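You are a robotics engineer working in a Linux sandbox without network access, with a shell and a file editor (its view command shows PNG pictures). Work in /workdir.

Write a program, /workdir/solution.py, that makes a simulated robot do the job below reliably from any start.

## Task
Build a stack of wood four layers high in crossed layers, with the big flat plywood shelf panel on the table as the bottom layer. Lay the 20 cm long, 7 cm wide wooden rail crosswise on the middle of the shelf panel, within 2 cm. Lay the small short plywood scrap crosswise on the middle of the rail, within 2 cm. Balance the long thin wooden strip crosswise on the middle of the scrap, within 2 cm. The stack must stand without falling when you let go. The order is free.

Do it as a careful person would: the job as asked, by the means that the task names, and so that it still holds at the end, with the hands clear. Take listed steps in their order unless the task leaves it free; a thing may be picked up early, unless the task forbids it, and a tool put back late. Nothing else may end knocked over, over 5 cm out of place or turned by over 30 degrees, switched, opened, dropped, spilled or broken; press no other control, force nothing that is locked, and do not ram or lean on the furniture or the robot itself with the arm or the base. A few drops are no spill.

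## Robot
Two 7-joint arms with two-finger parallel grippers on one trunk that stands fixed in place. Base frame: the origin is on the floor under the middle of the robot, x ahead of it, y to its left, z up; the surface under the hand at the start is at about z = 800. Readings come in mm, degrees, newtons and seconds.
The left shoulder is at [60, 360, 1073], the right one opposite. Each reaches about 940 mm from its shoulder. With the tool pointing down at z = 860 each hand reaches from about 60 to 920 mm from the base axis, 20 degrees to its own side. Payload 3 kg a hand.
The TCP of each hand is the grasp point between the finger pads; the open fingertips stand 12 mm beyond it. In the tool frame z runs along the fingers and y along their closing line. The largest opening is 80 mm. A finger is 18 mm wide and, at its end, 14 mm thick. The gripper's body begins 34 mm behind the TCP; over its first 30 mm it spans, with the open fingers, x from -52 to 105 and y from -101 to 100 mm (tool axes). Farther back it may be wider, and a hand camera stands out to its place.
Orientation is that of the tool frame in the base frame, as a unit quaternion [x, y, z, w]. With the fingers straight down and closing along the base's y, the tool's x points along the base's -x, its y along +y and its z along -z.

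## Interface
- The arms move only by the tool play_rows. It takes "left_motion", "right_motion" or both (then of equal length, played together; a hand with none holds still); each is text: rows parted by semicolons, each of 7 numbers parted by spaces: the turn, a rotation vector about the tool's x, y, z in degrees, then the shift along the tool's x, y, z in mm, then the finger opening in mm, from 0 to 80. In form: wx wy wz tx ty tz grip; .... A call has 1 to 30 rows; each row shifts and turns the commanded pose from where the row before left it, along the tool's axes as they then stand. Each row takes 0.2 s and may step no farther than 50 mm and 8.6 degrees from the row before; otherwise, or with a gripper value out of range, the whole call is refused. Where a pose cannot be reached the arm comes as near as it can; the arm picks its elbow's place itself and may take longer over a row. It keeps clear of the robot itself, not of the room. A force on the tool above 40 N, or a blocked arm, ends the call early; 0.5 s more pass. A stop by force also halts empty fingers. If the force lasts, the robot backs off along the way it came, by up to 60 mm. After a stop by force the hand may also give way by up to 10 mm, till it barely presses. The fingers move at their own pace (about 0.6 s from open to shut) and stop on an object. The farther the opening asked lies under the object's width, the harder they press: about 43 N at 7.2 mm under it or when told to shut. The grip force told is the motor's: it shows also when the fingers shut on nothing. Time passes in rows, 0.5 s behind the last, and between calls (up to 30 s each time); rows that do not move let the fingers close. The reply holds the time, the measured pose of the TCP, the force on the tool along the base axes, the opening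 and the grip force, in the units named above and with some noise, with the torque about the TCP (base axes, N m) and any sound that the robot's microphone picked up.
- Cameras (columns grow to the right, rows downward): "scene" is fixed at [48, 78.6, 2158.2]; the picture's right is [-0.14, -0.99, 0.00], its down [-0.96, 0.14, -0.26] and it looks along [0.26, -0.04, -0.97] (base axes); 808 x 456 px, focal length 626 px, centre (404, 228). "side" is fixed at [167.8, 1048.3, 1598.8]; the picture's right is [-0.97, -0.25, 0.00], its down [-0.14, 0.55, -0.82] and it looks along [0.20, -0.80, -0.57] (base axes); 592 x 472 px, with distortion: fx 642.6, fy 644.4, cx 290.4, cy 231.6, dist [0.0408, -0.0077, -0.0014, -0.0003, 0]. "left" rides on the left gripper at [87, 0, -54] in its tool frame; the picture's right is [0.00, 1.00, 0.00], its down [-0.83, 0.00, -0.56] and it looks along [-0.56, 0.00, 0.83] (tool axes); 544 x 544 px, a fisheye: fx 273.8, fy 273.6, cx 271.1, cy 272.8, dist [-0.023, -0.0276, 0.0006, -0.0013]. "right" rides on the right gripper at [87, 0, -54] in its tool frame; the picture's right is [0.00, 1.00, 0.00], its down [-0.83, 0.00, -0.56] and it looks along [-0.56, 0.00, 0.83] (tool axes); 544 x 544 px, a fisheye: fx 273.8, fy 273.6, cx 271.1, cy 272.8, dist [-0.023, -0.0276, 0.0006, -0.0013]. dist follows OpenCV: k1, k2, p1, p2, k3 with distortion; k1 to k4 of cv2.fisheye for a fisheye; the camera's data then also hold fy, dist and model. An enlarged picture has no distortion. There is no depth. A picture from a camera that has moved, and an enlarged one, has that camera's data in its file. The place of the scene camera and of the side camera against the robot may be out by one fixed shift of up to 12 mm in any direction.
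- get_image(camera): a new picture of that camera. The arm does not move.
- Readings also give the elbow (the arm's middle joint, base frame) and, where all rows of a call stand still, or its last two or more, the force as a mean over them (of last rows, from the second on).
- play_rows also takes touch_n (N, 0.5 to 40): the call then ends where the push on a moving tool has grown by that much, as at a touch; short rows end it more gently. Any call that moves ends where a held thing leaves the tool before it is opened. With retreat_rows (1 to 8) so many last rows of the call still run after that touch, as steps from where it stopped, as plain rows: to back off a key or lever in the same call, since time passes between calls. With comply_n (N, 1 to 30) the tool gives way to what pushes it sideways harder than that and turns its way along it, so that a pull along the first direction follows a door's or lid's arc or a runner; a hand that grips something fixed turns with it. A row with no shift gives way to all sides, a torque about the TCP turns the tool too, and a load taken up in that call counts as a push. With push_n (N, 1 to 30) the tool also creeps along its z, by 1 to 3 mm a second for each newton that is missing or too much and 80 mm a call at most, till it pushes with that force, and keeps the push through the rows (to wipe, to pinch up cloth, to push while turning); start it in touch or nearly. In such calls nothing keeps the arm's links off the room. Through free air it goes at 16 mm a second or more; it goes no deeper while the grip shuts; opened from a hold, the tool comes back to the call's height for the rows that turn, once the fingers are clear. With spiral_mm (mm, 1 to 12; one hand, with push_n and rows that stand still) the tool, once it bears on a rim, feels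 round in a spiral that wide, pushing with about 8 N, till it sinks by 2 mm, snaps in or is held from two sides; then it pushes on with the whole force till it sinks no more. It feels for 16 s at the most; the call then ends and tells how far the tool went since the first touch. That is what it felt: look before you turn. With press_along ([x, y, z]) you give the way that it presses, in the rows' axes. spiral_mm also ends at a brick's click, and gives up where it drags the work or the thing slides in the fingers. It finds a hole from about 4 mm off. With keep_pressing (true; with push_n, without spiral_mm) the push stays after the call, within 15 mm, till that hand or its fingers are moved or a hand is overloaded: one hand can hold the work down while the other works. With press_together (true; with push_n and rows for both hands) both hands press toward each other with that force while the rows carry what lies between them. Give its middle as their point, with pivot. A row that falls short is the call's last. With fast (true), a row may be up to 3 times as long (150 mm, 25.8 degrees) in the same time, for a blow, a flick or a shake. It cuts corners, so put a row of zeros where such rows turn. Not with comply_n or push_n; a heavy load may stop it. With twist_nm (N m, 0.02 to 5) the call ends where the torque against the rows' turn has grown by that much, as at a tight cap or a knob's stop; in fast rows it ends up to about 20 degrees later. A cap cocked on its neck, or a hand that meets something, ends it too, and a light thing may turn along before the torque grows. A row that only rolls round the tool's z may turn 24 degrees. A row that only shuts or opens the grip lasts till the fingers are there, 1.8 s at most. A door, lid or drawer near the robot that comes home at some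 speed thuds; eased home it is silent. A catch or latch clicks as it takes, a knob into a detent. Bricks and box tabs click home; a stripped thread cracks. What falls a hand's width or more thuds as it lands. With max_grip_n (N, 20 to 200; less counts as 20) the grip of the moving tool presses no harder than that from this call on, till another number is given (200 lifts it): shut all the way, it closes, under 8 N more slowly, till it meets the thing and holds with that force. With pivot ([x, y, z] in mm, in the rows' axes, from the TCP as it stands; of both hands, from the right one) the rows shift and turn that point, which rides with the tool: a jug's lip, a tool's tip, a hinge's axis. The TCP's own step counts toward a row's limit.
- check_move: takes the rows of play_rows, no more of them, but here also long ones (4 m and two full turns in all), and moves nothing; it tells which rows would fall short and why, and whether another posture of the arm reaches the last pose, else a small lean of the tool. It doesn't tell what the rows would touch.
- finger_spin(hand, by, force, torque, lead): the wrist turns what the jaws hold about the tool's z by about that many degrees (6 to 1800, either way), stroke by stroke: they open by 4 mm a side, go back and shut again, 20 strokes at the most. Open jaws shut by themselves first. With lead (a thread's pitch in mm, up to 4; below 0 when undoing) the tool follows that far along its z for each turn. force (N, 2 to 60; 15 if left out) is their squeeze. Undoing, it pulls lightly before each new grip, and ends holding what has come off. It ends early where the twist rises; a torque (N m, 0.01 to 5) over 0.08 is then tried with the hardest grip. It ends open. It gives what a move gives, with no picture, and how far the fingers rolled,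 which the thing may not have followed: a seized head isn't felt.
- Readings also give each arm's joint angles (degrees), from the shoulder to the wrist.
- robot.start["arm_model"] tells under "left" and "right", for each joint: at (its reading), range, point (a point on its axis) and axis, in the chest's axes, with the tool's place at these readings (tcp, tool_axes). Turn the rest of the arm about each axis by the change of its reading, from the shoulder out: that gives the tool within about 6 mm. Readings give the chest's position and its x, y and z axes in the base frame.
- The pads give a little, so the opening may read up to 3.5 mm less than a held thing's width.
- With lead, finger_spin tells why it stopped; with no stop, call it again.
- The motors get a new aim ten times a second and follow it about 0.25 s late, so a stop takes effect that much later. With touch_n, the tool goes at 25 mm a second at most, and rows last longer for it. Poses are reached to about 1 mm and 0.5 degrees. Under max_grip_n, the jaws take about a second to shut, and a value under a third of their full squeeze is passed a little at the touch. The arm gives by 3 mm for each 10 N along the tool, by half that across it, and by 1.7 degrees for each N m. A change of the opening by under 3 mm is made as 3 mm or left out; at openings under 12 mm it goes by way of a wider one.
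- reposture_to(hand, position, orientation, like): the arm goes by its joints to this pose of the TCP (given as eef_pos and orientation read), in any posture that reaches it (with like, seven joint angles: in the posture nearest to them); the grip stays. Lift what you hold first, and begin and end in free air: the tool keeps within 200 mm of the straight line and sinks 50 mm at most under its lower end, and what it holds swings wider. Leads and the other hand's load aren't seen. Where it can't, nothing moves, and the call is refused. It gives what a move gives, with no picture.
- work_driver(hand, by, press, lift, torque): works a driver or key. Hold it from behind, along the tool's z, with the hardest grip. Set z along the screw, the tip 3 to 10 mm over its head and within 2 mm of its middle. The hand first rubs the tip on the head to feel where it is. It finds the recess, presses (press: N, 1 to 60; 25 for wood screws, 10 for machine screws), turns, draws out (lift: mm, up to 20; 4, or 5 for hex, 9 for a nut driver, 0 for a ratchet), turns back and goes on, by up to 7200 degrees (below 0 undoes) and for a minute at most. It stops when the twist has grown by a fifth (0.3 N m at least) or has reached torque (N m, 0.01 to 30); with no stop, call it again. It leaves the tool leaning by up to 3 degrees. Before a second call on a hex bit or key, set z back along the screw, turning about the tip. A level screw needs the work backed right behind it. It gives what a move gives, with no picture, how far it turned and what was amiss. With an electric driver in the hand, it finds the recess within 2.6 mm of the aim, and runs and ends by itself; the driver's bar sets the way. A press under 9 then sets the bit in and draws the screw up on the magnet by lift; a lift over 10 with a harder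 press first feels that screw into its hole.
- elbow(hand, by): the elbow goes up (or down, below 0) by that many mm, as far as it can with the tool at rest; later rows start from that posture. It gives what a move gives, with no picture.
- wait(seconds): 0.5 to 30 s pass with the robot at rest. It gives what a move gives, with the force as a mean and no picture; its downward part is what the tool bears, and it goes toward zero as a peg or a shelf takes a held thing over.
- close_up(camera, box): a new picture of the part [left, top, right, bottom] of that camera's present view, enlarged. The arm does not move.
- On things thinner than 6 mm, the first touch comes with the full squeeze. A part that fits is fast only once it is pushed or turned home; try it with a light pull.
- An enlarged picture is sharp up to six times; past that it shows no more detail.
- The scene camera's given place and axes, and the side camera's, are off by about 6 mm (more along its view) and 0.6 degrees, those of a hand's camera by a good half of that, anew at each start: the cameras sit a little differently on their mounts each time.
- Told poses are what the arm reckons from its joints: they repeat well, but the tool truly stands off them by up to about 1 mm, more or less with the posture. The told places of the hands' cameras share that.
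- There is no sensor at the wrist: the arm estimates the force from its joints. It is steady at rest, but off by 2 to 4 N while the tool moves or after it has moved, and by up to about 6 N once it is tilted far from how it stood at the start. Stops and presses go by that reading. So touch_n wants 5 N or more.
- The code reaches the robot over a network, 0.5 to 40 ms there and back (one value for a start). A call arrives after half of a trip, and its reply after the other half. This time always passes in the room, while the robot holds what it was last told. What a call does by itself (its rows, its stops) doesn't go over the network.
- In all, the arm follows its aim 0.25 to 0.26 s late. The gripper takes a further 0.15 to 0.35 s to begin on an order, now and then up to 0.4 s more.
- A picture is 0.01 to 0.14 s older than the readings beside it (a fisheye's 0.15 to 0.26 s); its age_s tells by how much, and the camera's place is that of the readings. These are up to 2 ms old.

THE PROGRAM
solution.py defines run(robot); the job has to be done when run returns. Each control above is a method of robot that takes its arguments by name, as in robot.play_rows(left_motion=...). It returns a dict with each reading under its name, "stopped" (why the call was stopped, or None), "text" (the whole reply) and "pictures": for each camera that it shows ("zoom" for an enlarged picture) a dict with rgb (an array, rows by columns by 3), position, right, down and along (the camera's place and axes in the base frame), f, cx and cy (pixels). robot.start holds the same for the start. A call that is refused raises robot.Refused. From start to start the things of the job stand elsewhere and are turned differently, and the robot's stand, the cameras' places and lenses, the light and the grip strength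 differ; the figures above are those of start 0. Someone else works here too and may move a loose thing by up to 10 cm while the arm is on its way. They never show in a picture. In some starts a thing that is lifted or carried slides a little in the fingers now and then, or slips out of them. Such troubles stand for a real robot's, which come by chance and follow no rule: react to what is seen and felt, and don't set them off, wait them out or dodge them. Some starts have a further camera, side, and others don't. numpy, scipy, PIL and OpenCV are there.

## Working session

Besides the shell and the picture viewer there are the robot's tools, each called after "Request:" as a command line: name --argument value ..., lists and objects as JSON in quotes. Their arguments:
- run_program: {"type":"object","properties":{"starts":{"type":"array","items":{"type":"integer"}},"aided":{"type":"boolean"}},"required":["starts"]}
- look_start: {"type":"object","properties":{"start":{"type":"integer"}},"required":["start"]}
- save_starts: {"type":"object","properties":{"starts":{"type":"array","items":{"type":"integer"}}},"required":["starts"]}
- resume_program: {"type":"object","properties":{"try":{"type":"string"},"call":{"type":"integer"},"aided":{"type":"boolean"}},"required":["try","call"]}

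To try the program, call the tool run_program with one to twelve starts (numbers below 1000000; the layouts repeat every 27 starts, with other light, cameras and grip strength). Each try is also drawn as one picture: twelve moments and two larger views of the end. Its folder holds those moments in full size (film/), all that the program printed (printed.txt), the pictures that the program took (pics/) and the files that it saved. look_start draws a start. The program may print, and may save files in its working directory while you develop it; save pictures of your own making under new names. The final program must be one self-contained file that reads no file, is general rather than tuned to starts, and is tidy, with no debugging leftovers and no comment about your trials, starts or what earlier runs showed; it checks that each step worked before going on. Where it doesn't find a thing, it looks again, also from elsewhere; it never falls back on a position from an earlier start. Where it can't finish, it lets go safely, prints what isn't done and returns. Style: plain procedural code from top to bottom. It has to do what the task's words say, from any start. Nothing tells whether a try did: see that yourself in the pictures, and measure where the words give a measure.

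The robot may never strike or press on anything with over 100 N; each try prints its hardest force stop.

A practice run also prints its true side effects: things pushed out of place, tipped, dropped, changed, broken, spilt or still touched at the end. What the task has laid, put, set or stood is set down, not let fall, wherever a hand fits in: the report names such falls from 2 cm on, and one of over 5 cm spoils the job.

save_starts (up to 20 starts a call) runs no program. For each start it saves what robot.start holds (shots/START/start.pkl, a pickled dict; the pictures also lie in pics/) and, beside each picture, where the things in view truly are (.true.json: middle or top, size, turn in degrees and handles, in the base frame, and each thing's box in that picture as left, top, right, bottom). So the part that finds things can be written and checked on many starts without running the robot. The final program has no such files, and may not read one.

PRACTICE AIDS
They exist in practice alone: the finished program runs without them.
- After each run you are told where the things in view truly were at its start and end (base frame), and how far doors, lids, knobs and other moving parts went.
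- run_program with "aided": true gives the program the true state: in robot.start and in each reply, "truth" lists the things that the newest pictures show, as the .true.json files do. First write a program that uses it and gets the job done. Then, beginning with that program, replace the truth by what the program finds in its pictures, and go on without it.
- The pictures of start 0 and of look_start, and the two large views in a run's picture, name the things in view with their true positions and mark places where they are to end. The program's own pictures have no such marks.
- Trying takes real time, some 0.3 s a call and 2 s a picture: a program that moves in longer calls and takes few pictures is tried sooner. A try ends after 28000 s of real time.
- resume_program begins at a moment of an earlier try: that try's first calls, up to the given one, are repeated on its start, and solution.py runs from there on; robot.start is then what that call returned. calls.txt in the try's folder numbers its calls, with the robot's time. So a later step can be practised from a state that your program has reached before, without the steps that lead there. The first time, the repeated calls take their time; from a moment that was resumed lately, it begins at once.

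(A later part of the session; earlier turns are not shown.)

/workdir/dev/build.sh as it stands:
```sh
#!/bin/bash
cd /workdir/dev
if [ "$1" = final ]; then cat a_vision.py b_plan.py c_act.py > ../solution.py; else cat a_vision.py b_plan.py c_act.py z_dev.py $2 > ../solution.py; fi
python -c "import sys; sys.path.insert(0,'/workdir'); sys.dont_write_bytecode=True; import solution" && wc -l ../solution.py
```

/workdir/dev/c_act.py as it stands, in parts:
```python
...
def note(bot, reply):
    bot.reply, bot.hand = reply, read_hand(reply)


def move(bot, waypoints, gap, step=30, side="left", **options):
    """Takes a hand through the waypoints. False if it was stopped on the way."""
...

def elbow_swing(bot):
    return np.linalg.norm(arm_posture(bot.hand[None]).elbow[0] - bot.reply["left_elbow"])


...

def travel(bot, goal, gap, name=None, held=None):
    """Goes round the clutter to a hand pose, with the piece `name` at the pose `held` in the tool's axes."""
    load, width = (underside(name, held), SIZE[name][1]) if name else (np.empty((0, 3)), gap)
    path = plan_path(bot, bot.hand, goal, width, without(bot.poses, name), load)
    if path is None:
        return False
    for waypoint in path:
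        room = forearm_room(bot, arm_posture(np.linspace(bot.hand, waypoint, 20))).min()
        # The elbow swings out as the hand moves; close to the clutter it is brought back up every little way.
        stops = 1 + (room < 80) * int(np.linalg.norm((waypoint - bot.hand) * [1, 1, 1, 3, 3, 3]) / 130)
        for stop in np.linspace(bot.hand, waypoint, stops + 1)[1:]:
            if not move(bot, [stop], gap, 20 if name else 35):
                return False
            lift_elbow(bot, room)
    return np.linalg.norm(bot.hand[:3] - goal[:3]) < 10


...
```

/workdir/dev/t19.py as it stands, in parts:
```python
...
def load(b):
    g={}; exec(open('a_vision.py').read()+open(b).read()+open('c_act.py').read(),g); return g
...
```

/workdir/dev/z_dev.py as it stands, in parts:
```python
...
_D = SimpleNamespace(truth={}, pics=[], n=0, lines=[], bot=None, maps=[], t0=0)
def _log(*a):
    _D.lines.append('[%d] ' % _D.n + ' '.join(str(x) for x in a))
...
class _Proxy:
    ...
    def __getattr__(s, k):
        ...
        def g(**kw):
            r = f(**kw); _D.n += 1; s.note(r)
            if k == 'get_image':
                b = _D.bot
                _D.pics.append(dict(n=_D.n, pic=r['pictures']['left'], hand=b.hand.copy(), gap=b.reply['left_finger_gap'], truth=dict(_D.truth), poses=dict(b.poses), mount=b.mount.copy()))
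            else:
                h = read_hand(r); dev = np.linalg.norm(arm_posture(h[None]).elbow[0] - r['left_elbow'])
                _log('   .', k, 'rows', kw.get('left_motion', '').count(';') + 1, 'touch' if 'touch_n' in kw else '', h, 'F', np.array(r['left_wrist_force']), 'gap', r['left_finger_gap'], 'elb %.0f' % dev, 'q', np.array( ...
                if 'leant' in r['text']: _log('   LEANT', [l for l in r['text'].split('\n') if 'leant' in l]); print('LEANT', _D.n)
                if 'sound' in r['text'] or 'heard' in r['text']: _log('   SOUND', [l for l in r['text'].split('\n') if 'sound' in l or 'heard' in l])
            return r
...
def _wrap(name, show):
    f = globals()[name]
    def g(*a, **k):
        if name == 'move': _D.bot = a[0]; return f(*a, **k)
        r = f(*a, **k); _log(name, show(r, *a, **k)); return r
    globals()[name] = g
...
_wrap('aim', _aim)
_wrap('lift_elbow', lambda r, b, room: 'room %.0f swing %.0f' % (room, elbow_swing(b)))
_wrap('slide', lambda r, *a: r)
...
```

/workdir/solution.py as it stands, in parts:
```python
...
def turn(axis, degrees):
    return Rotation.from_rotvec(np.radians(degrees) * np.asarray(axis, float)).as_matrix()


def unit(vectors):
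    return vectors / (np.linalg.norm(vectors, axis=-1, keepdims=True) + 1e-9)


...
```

View /workdir/runs/030_start25/film.png

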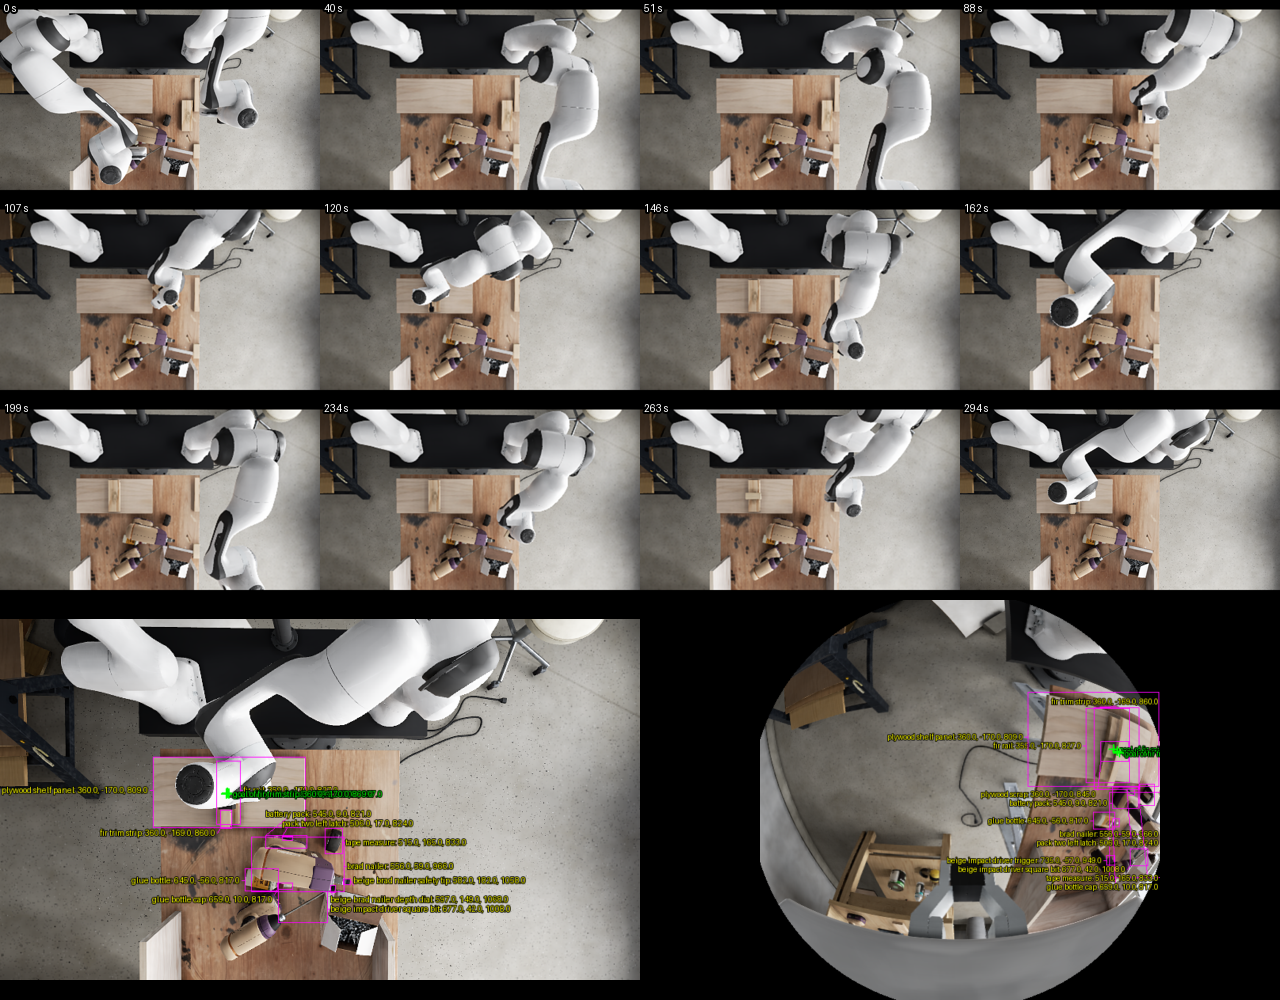

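```bash
cd /workdir && python - <<'E'
import pickle,pprint
s=pickle.load(open('shots/0/start.pkl','rb'))
pprint.pprint(s['arm_model']['left'],width=200)
print({k:v for k,v in s.items() if k not in('pictures','arm_model','text')})
E
cat dev/probe.py; grep -h -A0 'reposture' runs/028_*/log.txt | sed -e 's/  */ /g' | head -30
```

```text
{'at': [-9.02, -12.97, 2.63, 140.94, 0.74, 52.02, -6.98],
 'axis': [[0.0, 0.0, -1.0], [-0.1568, 0.9876, 0.0], [0.2217, 0.0352, -0.9745], [-0.1125, 0.9936, 0.0103], [-0.7825, -0.095, 0.6154], [-0.1204, 0.9927, 0.0001], [0.0, -0.0001, 1.0]],
 'point': [[60.0, 360.0, 0.0], [60.0, 360.0, 0.0], [-10.1, 348.9, 307.9], [69.8, 357.7, 326.4], [420.8, 399.3, 155.2], [420.8, 399.3, 155.2], [508.2, 409.9, 48.2]],
 'range': [[-164.0, 164.0], [-99.0, 99.0], [-164.0, 164.0], [6.0, 174.0], [-164.0, 164.0], [-33.0, 179.0], [-209.0, 119.0]],
 'slides': [False, False, False, False, False, False, False],
 'tcp': [508.2, 409.9, -51.8],
 'tool_axes': [[-1.0, 0.0012, 0.0], [0.0012, 1.0, 0.0001], [0.0, 0.0001, -1.0]]}
{'stopped': None, 'time': 0.0, 'left_eef_pos': [508.0, 410.2, 1021.2], 'left_orientation': [0.0, 1.0, 0.0, 0.0], 'left_wrist_force': [0.0, 0.0, 0.0], 'left_moment': [0.0, 0.0, 0.0], 'left_finger_gap': 80.1, 'left_gripper_force': 0.1, 'left_joint angles': [-9.0, -13.0, 2.6, 140.9, 0.7, 52.0, -7.0], 'left_elbow': [70.2, 358.0, 1399.1], 'right_eef_pos': [479.4, -76.1, 1045.2], 'right_orientation': [-0.001, 1.0, 0.0, 0.0], 'right_wrist_force': [0.0, 0.0, 0.0], 'right_moment': [0.0, 0.0, 0.0], 'right_finger_gap': 80.1, 'right_gripper_force': 0.1, 'right_joint angles': [28.9, -5.4, 5.2, 128.9, 0.5, 56.5, 33.6], 'right_elbow': [102.0, -328.0, 1395.1], 'chest position': [-0.1, -0.1, 1073.0], 'chest axes': [[1.0, 0.0004, 0.0], [-0.0004, 1.0, 0.0], [0.0, 0.0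, 1.0]]}


def rail_truth(r):
    T = r["truth"]; T = T["things"] if isinstance(T, dict) else T
    for t in T:
        if t["name"] == "fir rail":
            return np.array(t["centre"], float), (t["yaw"] + 90) % 180 - 90


def run(robot):
    bot = SimpleNamespace(robot=robot, reply=robot.start, hand=read_hand(robot.start))
    home, yaw = rail_truth(robot.start)
    clear_the_view(bot)
    move(bot, [np.array([home[0], home[1], 1100, -90, 12, 0.]), np.array([home[0], home[1], 880, -90, 12, 0.])], 0)
    c = home
    stops = {"edge": [], "corner": [], "open": []}; count = dict.fromkeys(stops, 0)
    for block in range(12):
        tag, gap, roll = (("edge", 0, 0), ("corner", 0, 4), ("open", 14, 0))[block % 3]
        move(bot, [raised(bot.hand, 880 - bot.hand[2])], gap, 12)
        t = rail_truth(robot.get_image(camera="left"))
        if t: c, yaw = t
        if block == 0: home = c.copy()
        for k in range(14):
            h = np.array([0, 0, 0, -90 + yaw, 12, roll], float)
            a = hand_axes(h); tips = lattice([-9, 9], [-14 - gap / 2, 14 + gap / 2], [12]) @ a.T
            h[:3] = np.array([c[0], c[1], 819]) - 12 * a[:, 2] * [1, 1, 0] - tips[:, 2].min() * UP
            move(bot, [raised(bot.hand, 6), raised(h, 4)], gap, 8)
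            feel_down(bot, 10, gap)
            pressed = raised(bot.hand, -2); p0 = bot.hand[:3].copy()
            way = np.array([(home[0] - c[0]) / 3, 16 if c[1] < home[1] + 8 else -16, 0, 0, 0, 0])
            if not move(bot, [pressed, pressed + way], gap, 5):
                stops[tag].append(bot.reply["left_finger_gap"])
            count[tag] += 1
            c = c + (bot.hand[:3] - p0) * [1, 1, 0]
    rise(bot, 40, 14)
    print(count, stops)
[113] . reposture_to rows 1 [587.4 302.5 895.8 -64.1 -7.2 8.4] F [ 0.3 1.7 -1.3] gap 0.0 elb 4 q [ 3 10 3 139 3 20 -60] 
--
[115] . reposture_to rows 1 [648.1 312.6 879.4 -75.1 -10.1 12.1] F [-0.2 0.6 1. ] gap 0.0 elb 1 q [ 5 20 0 129 16 17 -84] 
--
[127] . reposture_to rows 1 [621. 340.5 868.5 -37.9 -7.3 6.3] F [ 0.8 -0.1 -0.5] gap 52.2 elb 2 q [ 1 18 1 132 -3 21 -33] 
--
[135] . reposture_to rows 1 [559.9 322. 849.6 23.2 -5.1 -0. ] F [-0.8 0.8 -1. ] gap 39.4 elb 7 q [ 0 14 4 140 -9 22 35] 
--
[69] . reposture_to rows 1 [704.7 341.4 875.9 -30. -10.2 0.2] F [-2.5 0. -1.4] gap 0.0 elb 2 q [ 0 28 1 113 8 30 -36] 
--
[74] . reposture_to rows 1 [717.9 347.2 878.5 -71.8 -8.7 11.2] F [-2.8 -0.5 -1.6] gap 0.0 elb 1 q [ 1 28 0 113 10 25 -79] 
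--
[84] . reposture_to rows 1 [676.6 338.1 869. -37.7 -10. 6. ] F [-2.1 -0.7 -0.8] gap 52.2 elb 3 q [ 0 24 2 122 1 22 -36] 
--
[86] . reposture_to rows 1 [672.1 339. 861.7 -0.2 -9.9 -0.2] F [-1.5 -0.5 -0.8] gap 52.2 elb 2 q [ 1 25 1 121 -1 24 3] 
--
[51] . reposture_to rows 1 [ 659.9 212. 1215. 12.4 0.2 -0.3] F [ 0. -0.3 -1.1] gap 0.0 elb 16 q [ 32 12 -21 83 4 86 24] 
--
[53] . reposture_to rows 1 [ 732.2 313.3 1216.9 10.3 -0.1 0.1] F [ 1. -0.2 -0.7] gap 0.0 elb 22 q [-10 25 20 64 -9 92 18] 
--
[107] . reposture_to rows 1 [616.9 324.7 853.5 -31.8 -9.9 -0.3] F [0.2 0.5 0.4] gap 39.3 elb 4 q [ 5 20 -1 131 15 21 -41] 
--
[52] . reposture_to rows 1 [605. 263. 861.1 -0. -9.9 0.3] F [-0.6 -1.3 -1.6] gap 52.5 elb 2 q [ 9 18 1 133 -7 19 16] 
--
[99] . reposture_to rows 1 [578.9 327. 849.5 -35.7 -9.8 0. ] F [-0.9 -0.2 -1.3] gap 39.3 elb 4 q [ 6 16 -1 138 18 18 -48] 
--
[58] . reposture_to rows 1 [570.6 299.8 859.7 0.1 0.3 0.1] F [-0.4 0.6 -0.9] gap 51.7 elb 7 q [ 2 15 4 135 -2 31 9] 
--
[74] . reposture_to rows 1 [600.5 336.1 861.2 0. -5.2 -0.1] F [-0.3 0.7 -0.1] gap 52.4 elb 7 q [ -2 17 4 133 -3 25 5] 
--
```

```bash
cd /workdir/dev && cat > t20.py <<'E'
import sys, pickle; sys.path.insert(0,'/workdir'); sys.dont_write_bytecode=True
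from solution import *
from scipy import linalg
model=pickle.load(open('/workdir/shots/0/start.pkl','rb'))['arm_model']['left']
def fk(q):
    spin, shift = np.eye(3), np.zeros(3)
    for axis, point, change in zip(model['axis'], model['point'], q - np.array(model['at'])):
        axis, point = spin @ axis, spin @ point + shift
        step = turn(unit(axis), change)
        spin, shift = step @ spin, step @ (shift - point) + point
    return spin @ model['tcp'] + shift + [0,0,1073], spin @ np.array(model['tool_axes']).T
def idle(q):
    spin, shift, motions = np.eye(3), np.zeros(3), []
    for axis, point, change in zip(model['axis'], model['point'], q - np.array(model['at'])):
        axis, point = spin @ axis, spin @ point + shift
        motions.append([*axis, *np.cross(point, axis)])
        step = turn(axis, change)
        spin, shift = step @ spin, step @ (shift - point) + point
    n = np.linalg.svd(motions)[0][:, -1]
    return n / n[2]
def nearest(like, q0):
    p0,a0=fk(q0)
    def e(q):
        p,a=fk(q); return np.r_[(p-p0), 100*Rotation.from_matrix(a@a0.T).as_rotvec()*5, (q-like)*1e-3]
    return optimize.least_squares(e,like).x
for q in ([47,12,-47,135,38,28,-69],[50,-12,-33,154,-24,32,17],[-38,1,46,151,19,32,-99],[-25,-6,66,162,27,23,-125],[43,36,-44,116,40,29,-56],[68,-2,-14,135,8,39,48],[4,24,50,135,-26,33,-92],[-33,8,42,159,-14,20,-158]):
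    q=np.array(q,float); print(q, fk(q)[0])
    for k in range(6):
        if abs(q[2])<4: break
        n=idle(q); like=q-n*np.clip(q[2],-15,15); q2=nearest(like,q)
        dev=max(np.linalg.norm(fk(q+(q2-q)*t)[0]-fk(q)[0]) for t in np.linspace(0,1,11))
        print('   n',n.round(2),'->',q2,'off like %.1f'%np.abs(q2-like).max(),'dev %.1f'%dev); q=q2
E
python t20.py
```

```text
[ 47.  12. -47. 135.  38.  28. -69.] [604.7 364.5 926.8]
   n [-1.  -0.2  1.   0.1 -0.5 -0.2  0.3] -> [ 31.5   9.4 -31.7 135.7  31.4  26.  -64.5] off like 1.2 dev 1.9
   n [-1.  -0.1  1.   0.  -0.4 -0.1  0.2] -> [ 16.2   8.3 -16.5 136.1  26.5  24.8 -61.1] off like 0.5 dev 1.0
   n [-1.  -0.1  1.   0.  -0.3 -0.1  0.2] -> [  1.    7.8  -1.5 136.4  22.1  23.9 -58. ] off like 0.3 dev 0.7
[ 50. -12. -33. 154. -24.  32.  17.] [463.7 231.1 937.9]
   n [-0.9  0.1  1.   0.   0.4 -0.1 -0.3] -> [ 35.5 -10.8 -17.9 154.4 -18.3  30.9  12.9] off like 0.5 dev 0.9
   n [-1.   0.1  1.   0.   0.3 -0.1 -0.2] -> [ 21.2 -10.3  -2.8 154.6 -13.2  30.2   9.3] off like 0.4 dev 0.7
[-38.   1.  46. 151.  19.  32. -99.] [471.2 288.3 877.9]
   n [-1.  0.  1.  0. -0. -0.  0.] -> [-22.9   0.8  31.  151.   19.5  32.1 -99.4] off like 0.1 dev 0.1
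   n [-1.  0.  1.  0. -0. -0.  0.] -> [ -7.8   0.7  16.  150.9  19.9  32.2 -99.7] off like 0.0 dev 0.1
   n [-1.  0.  1.  0. -0. -0.  0.] -> [  7.2   0.7   1.  150.9  20.3  32.2 -99.9] off like 0.0 dev 0.1
[ -25.   -6.   66.  162.   27.   23. -125.] [345.4 141.1 851.6]
   n [-0.9 -0.2  1.  -0.   0.5  0.1 -0.3] -> [ -11.    -4.2   50.8  162.4   21.7   22.1 -121.3] off like 1.8 dev 0.9
   n [-0.9 -0.1  1.  -0.   0.3  0.  -0.2] -> [   3.3   -3.4   35.7  162.6   18.5   21.6 -119. ] off like 0.7 dev 0.4
   n [-1.  -0.   1.  -0.   0.2  0.  -0.1] -> [  17.7   -3.    20.7  162.7   16.1   21.3 -117.3] off like 0.3 dev 0.3
   n [-1.  -0.   1.  -0.   0.1  0.  -0.1] -> [  32.2   -2.9    5.7  162.8   14.    21.1 -115.9] off like 0.1 dev 0.2
   n [-1.  -0.   1.  -0.   0.1  0.  -0.1] -> [  37.8   -2.9   -0.   162.8   13.2   21.1 -115.3] off like 0.0 dev 0.0
[ 43.  36. -44. 116.  40.  29. -56.] [696.  376.3 876.3]
   n [-0.9 -0.6  1.   0.1 -1.2 -0.5  0.8] -> [ 28.4  29.7 -28.9 117.7  21.6  24.2 -44.1] off like 2.1 dev 5.6
   n [-1.  -0.3  1.   0.1 -1.2 -0.2  0.8] -> [ 12.7  26.6 -13.7 118.4   4.2  22.6 -32.2] off like 1.4 dev 3.6
   n [-1.  -0.1  1.   0.  -1.1 -0.   0.8] -> [ -1.7  25.9   0.2 118.2 -10.3  22.9 -22.1] off like 0.9 dev 2.3
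[ 68.  -2. -14. 135.   8.  39.  48.] [361.  -70.  997.4]
   n [-1.   0.   1.  -0.   0.1  0.  -0. ] -> [ 54.   -1.9   0.  135.    8.8  39.1  47.5] off like 0.1 dev 0.1
[  4.  24.  50. 135. -26.  33. -92.] [330.6 -65.8 853.7]
   n [-1.1  0.6  1.  -0.1 -1.1  0.3  0.8] -> [  21.5   18.1   33.7  135.9  -11.    30.4 -102.6] off like 2.3 dev 4.5
   n [-1.1  0.2  1.  -0.  -0.8  0.1  0.5] -> [  38.    15.7   18.1  136.1   -0.8   29.9 -109.7] off like 1.1 dev 2.1
   n [-1.1  0.1  1.  -0.  -0.6  0.   0.4] -> [  54.    14.9    2.9  136.     7.3   30.1 -115.6] off like 0.6 dev 1.4
[ -33.    8.   42.  159.  -14.   20. -158.] [415.4 278.3 816.8]
   n [-1.1  0.1  1.  -0.  -0.6  0.1  0.4] -> [ -15.5    6.4   26.3  159.2   -6.3   19.5 -163.5] off like 1.5 dev 1.0
   n [-1.1  0.1  1.  -0.  -0.4  0.   0.3] -> [   1.1    5.8   11.1  159.3   -0.8   19.4 -167.3] off like 0.6 dev 0.5
   n [-1.1  0.   1.  -0.  -0.3  0.   0.2] -> [  13.1    5.7   -0.   159.3    2.8   19.4 -169.9] off like 0.1 dev 0.2
```

```bash
cd /workdir/dev && cp c_act.py old/c_act_elbow.py && python - <<'E'
s=open('c_act.py').read()
a=s.index('def elbow_swing'); b=s.index('def travel')
s=s[:a]+'''def idle_motion(model, joints):
    """The way the joints can turn together while the hand stays where it is."""
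    spin, shift, motions = np.eye(3), np.zeros(3), []
    for axis, point, change in zip(model["axis"], model["point"], joints - model["at"]):
        axis, point = spin @ axis, spin @ point + shift
        motions.append([*axis, *np.cross(point, axis)])
        spin, shift = turn(axis, change) @ spin, turn(axis, change) @ (shift - point) + point
    return np.linalg.svd(motions)[0][:, -1]


def lift_elbow(bot, room):
    """Unrolls the upper arm, which brings the elbow up; the less room the forearm has, the more exactly."""
    for _ in range(5):
        joints = np.array(bot.reply["left_joint angles"])
        if abs(joints[2]) < np.clip(0.15 * (room - 30), 4, 25):
            return
        idle = idle_motion(bot.robot.start["arm_model"]["left"], joints)
        like = joints - idle * np.clip(joints[2] / idle[2], -25, 25)
        with suppress(bot.robot.Refused):
            note(bot, bot.robot.reposture_to(hand="left", position=bot.reply["left_eef_pos"],
                                             orientation=bot.reply["left_orientation"], like=like.tolist()))


'''+s[b:]
a=s.index('        # The elbow swings out'); b=s.index('    return np.linalg.norm(bot.hand[:3] - goal[:3]) < 10')
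s=s[:a]+'''        # The elbow swings out as the hand moves; close to the clutter it is brought back up every little way.
        stops = 1 + int(np.linalg.norm((waypoint - bot.hand) * [1, 1, 1, 3, 3, 3]) / max(2 * room, 120))
        for stop in np.linspace(bot.hand, waypoint, stops + 1)[1:]:
            lift_elbow(bot, room)
            if not move(bot, [stop], gap, 20 if name else 35):
                return False
    lift_elbow(bot, room)
'''+s[b:]
open('c_act.py','w').write(s)
z=open('z_dev.py').read()
z=z.replace("_wrap('lift_elbow', lambda r, b, room: 'room %.0f swing %.0f' % (room, elbow_swing(b)))","_wrap('lift_elbow', lambda r, b, room: 'room %.0f' % room)")
z=z.replace("            r = f(**kw); _D.n += 1; s.note(r)\n","""            try: r = f(**kw)
            except s.Refused as e:
                _log('   REFUSED', k, e); print('REFUSED', _D.n, k, e); raise
            _D.n += 1; s.note(r)
            if k == 'reposture_to':
                off = np.abs(np.array(r['left_joint angles']) - kw['like']).max(); mv = np.linalg.norm(np.array(r['left_eef_pos']) - kw['position'])
                _log('   like off %.1f moved %.1f took %.1f' % (off, mv, r['time'] - _D.bot.reply['time']))
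                if off > 5 or mv > 4: print('REPOSTURE OFF', _D.n, off, mv)
""")
open('z_dev.py','w').write(z)
E
sed -n 36,80p c_act.py; ./build.sh; sed -n 58,68p ../runs/030_start25/calls.txt | cut -c1-150
```

```text
def idle_motion(model, joints):
    """The way the joints can turn together while the hand stays where it is."""
    spin, shift, motions = np.eye(3), np.zeros(3), []
    for axis, point, change in zip(model["axis"], model["point"], joints - model["at"]):
        axis, point = spin @ axis, spin @ point + shift
        motions.append([*axis, *np.cross(point, axis)])
        spin, shift = turn(axis, change) @ spin, turn(axis, change) @ (shift - point) + point
    return np.linalg.svd(motions)[0][:, -1]


def lift_elbow(bot, room):
    """Unrolls the upper arm, which brings the elbow up; the less room the forearm has, the more exactly."""
    for _ in range(5):
        joints = np.array(bot.reply["left_joint angles"])
        if abs(joints[2]) < np.clip(0.15 * (room - 30), 4, 25):
            return
        idle = idle_motion(bot.robot.start["arm_model"]["left"], joints)
        like = joints - idle * np.clip(joints[2] / idle[2], -25, 25)
        with suppress(bot.robot.Refused):
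            note(bot, bot.robot.reposture_to(hand="left", position=bot.reply["left_eef_pos"],
                                             orientation=bot.reply["left_orientation"], like=like.tolist()))


def travel(bot, goal, gap, name=None, held=None):
    """Goes round the clutter to a hand pose, with the piece `name` at the pose `held` in the tool's axes."""
    load, width = (underside(name, held), SIZE[name][1]) if name else (np.empty((0, 3)), gap)
    path = plan_path(bot, bot.hand, goal, width, without(bot.poses, name), load)
    if path is None:
        return False
    for waypoint in path:
        room = forearm_room(bot, arm_posture(np.linspace(bot.hand, waypoint, 20))).min()
        # The elbow swings out as the hand moves; close to the clutter it is brought back up every little way.
        stops = 1 + int(np.linalg.norm((waypoint - bot.hand) * [1, 1, 1, 3, 3, 3]) / max(2 * room, 120))
        for stop in np.linspace(bot.hand, waypoint, stops + 1)[1:]:
            lift_elbow(bot, room)
            if not move(bot, [stop], gap, 20 if name else 35):
                return False
    lift_elbow(bot, room)
    return np.linalg.norm(bot.hand[:3] - goal[:3]) < 10


def feel_down(bot, depth, gap):
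    """Lowers the hand slowly. True if it met something within the depth."""
1254 ../solution.py
58 130.7 s play_rows
59 130.7 s get_image
60 132.7 s play_rows
61 132.7 s get_image
62 135.1 s play_rows
63 138.0 s play_rows
64 140.1 s play_rows
65 140.9 s elbow
66 142.5 s play_rows
67 144.3 s play_rows
68 145.5 s elbow
```

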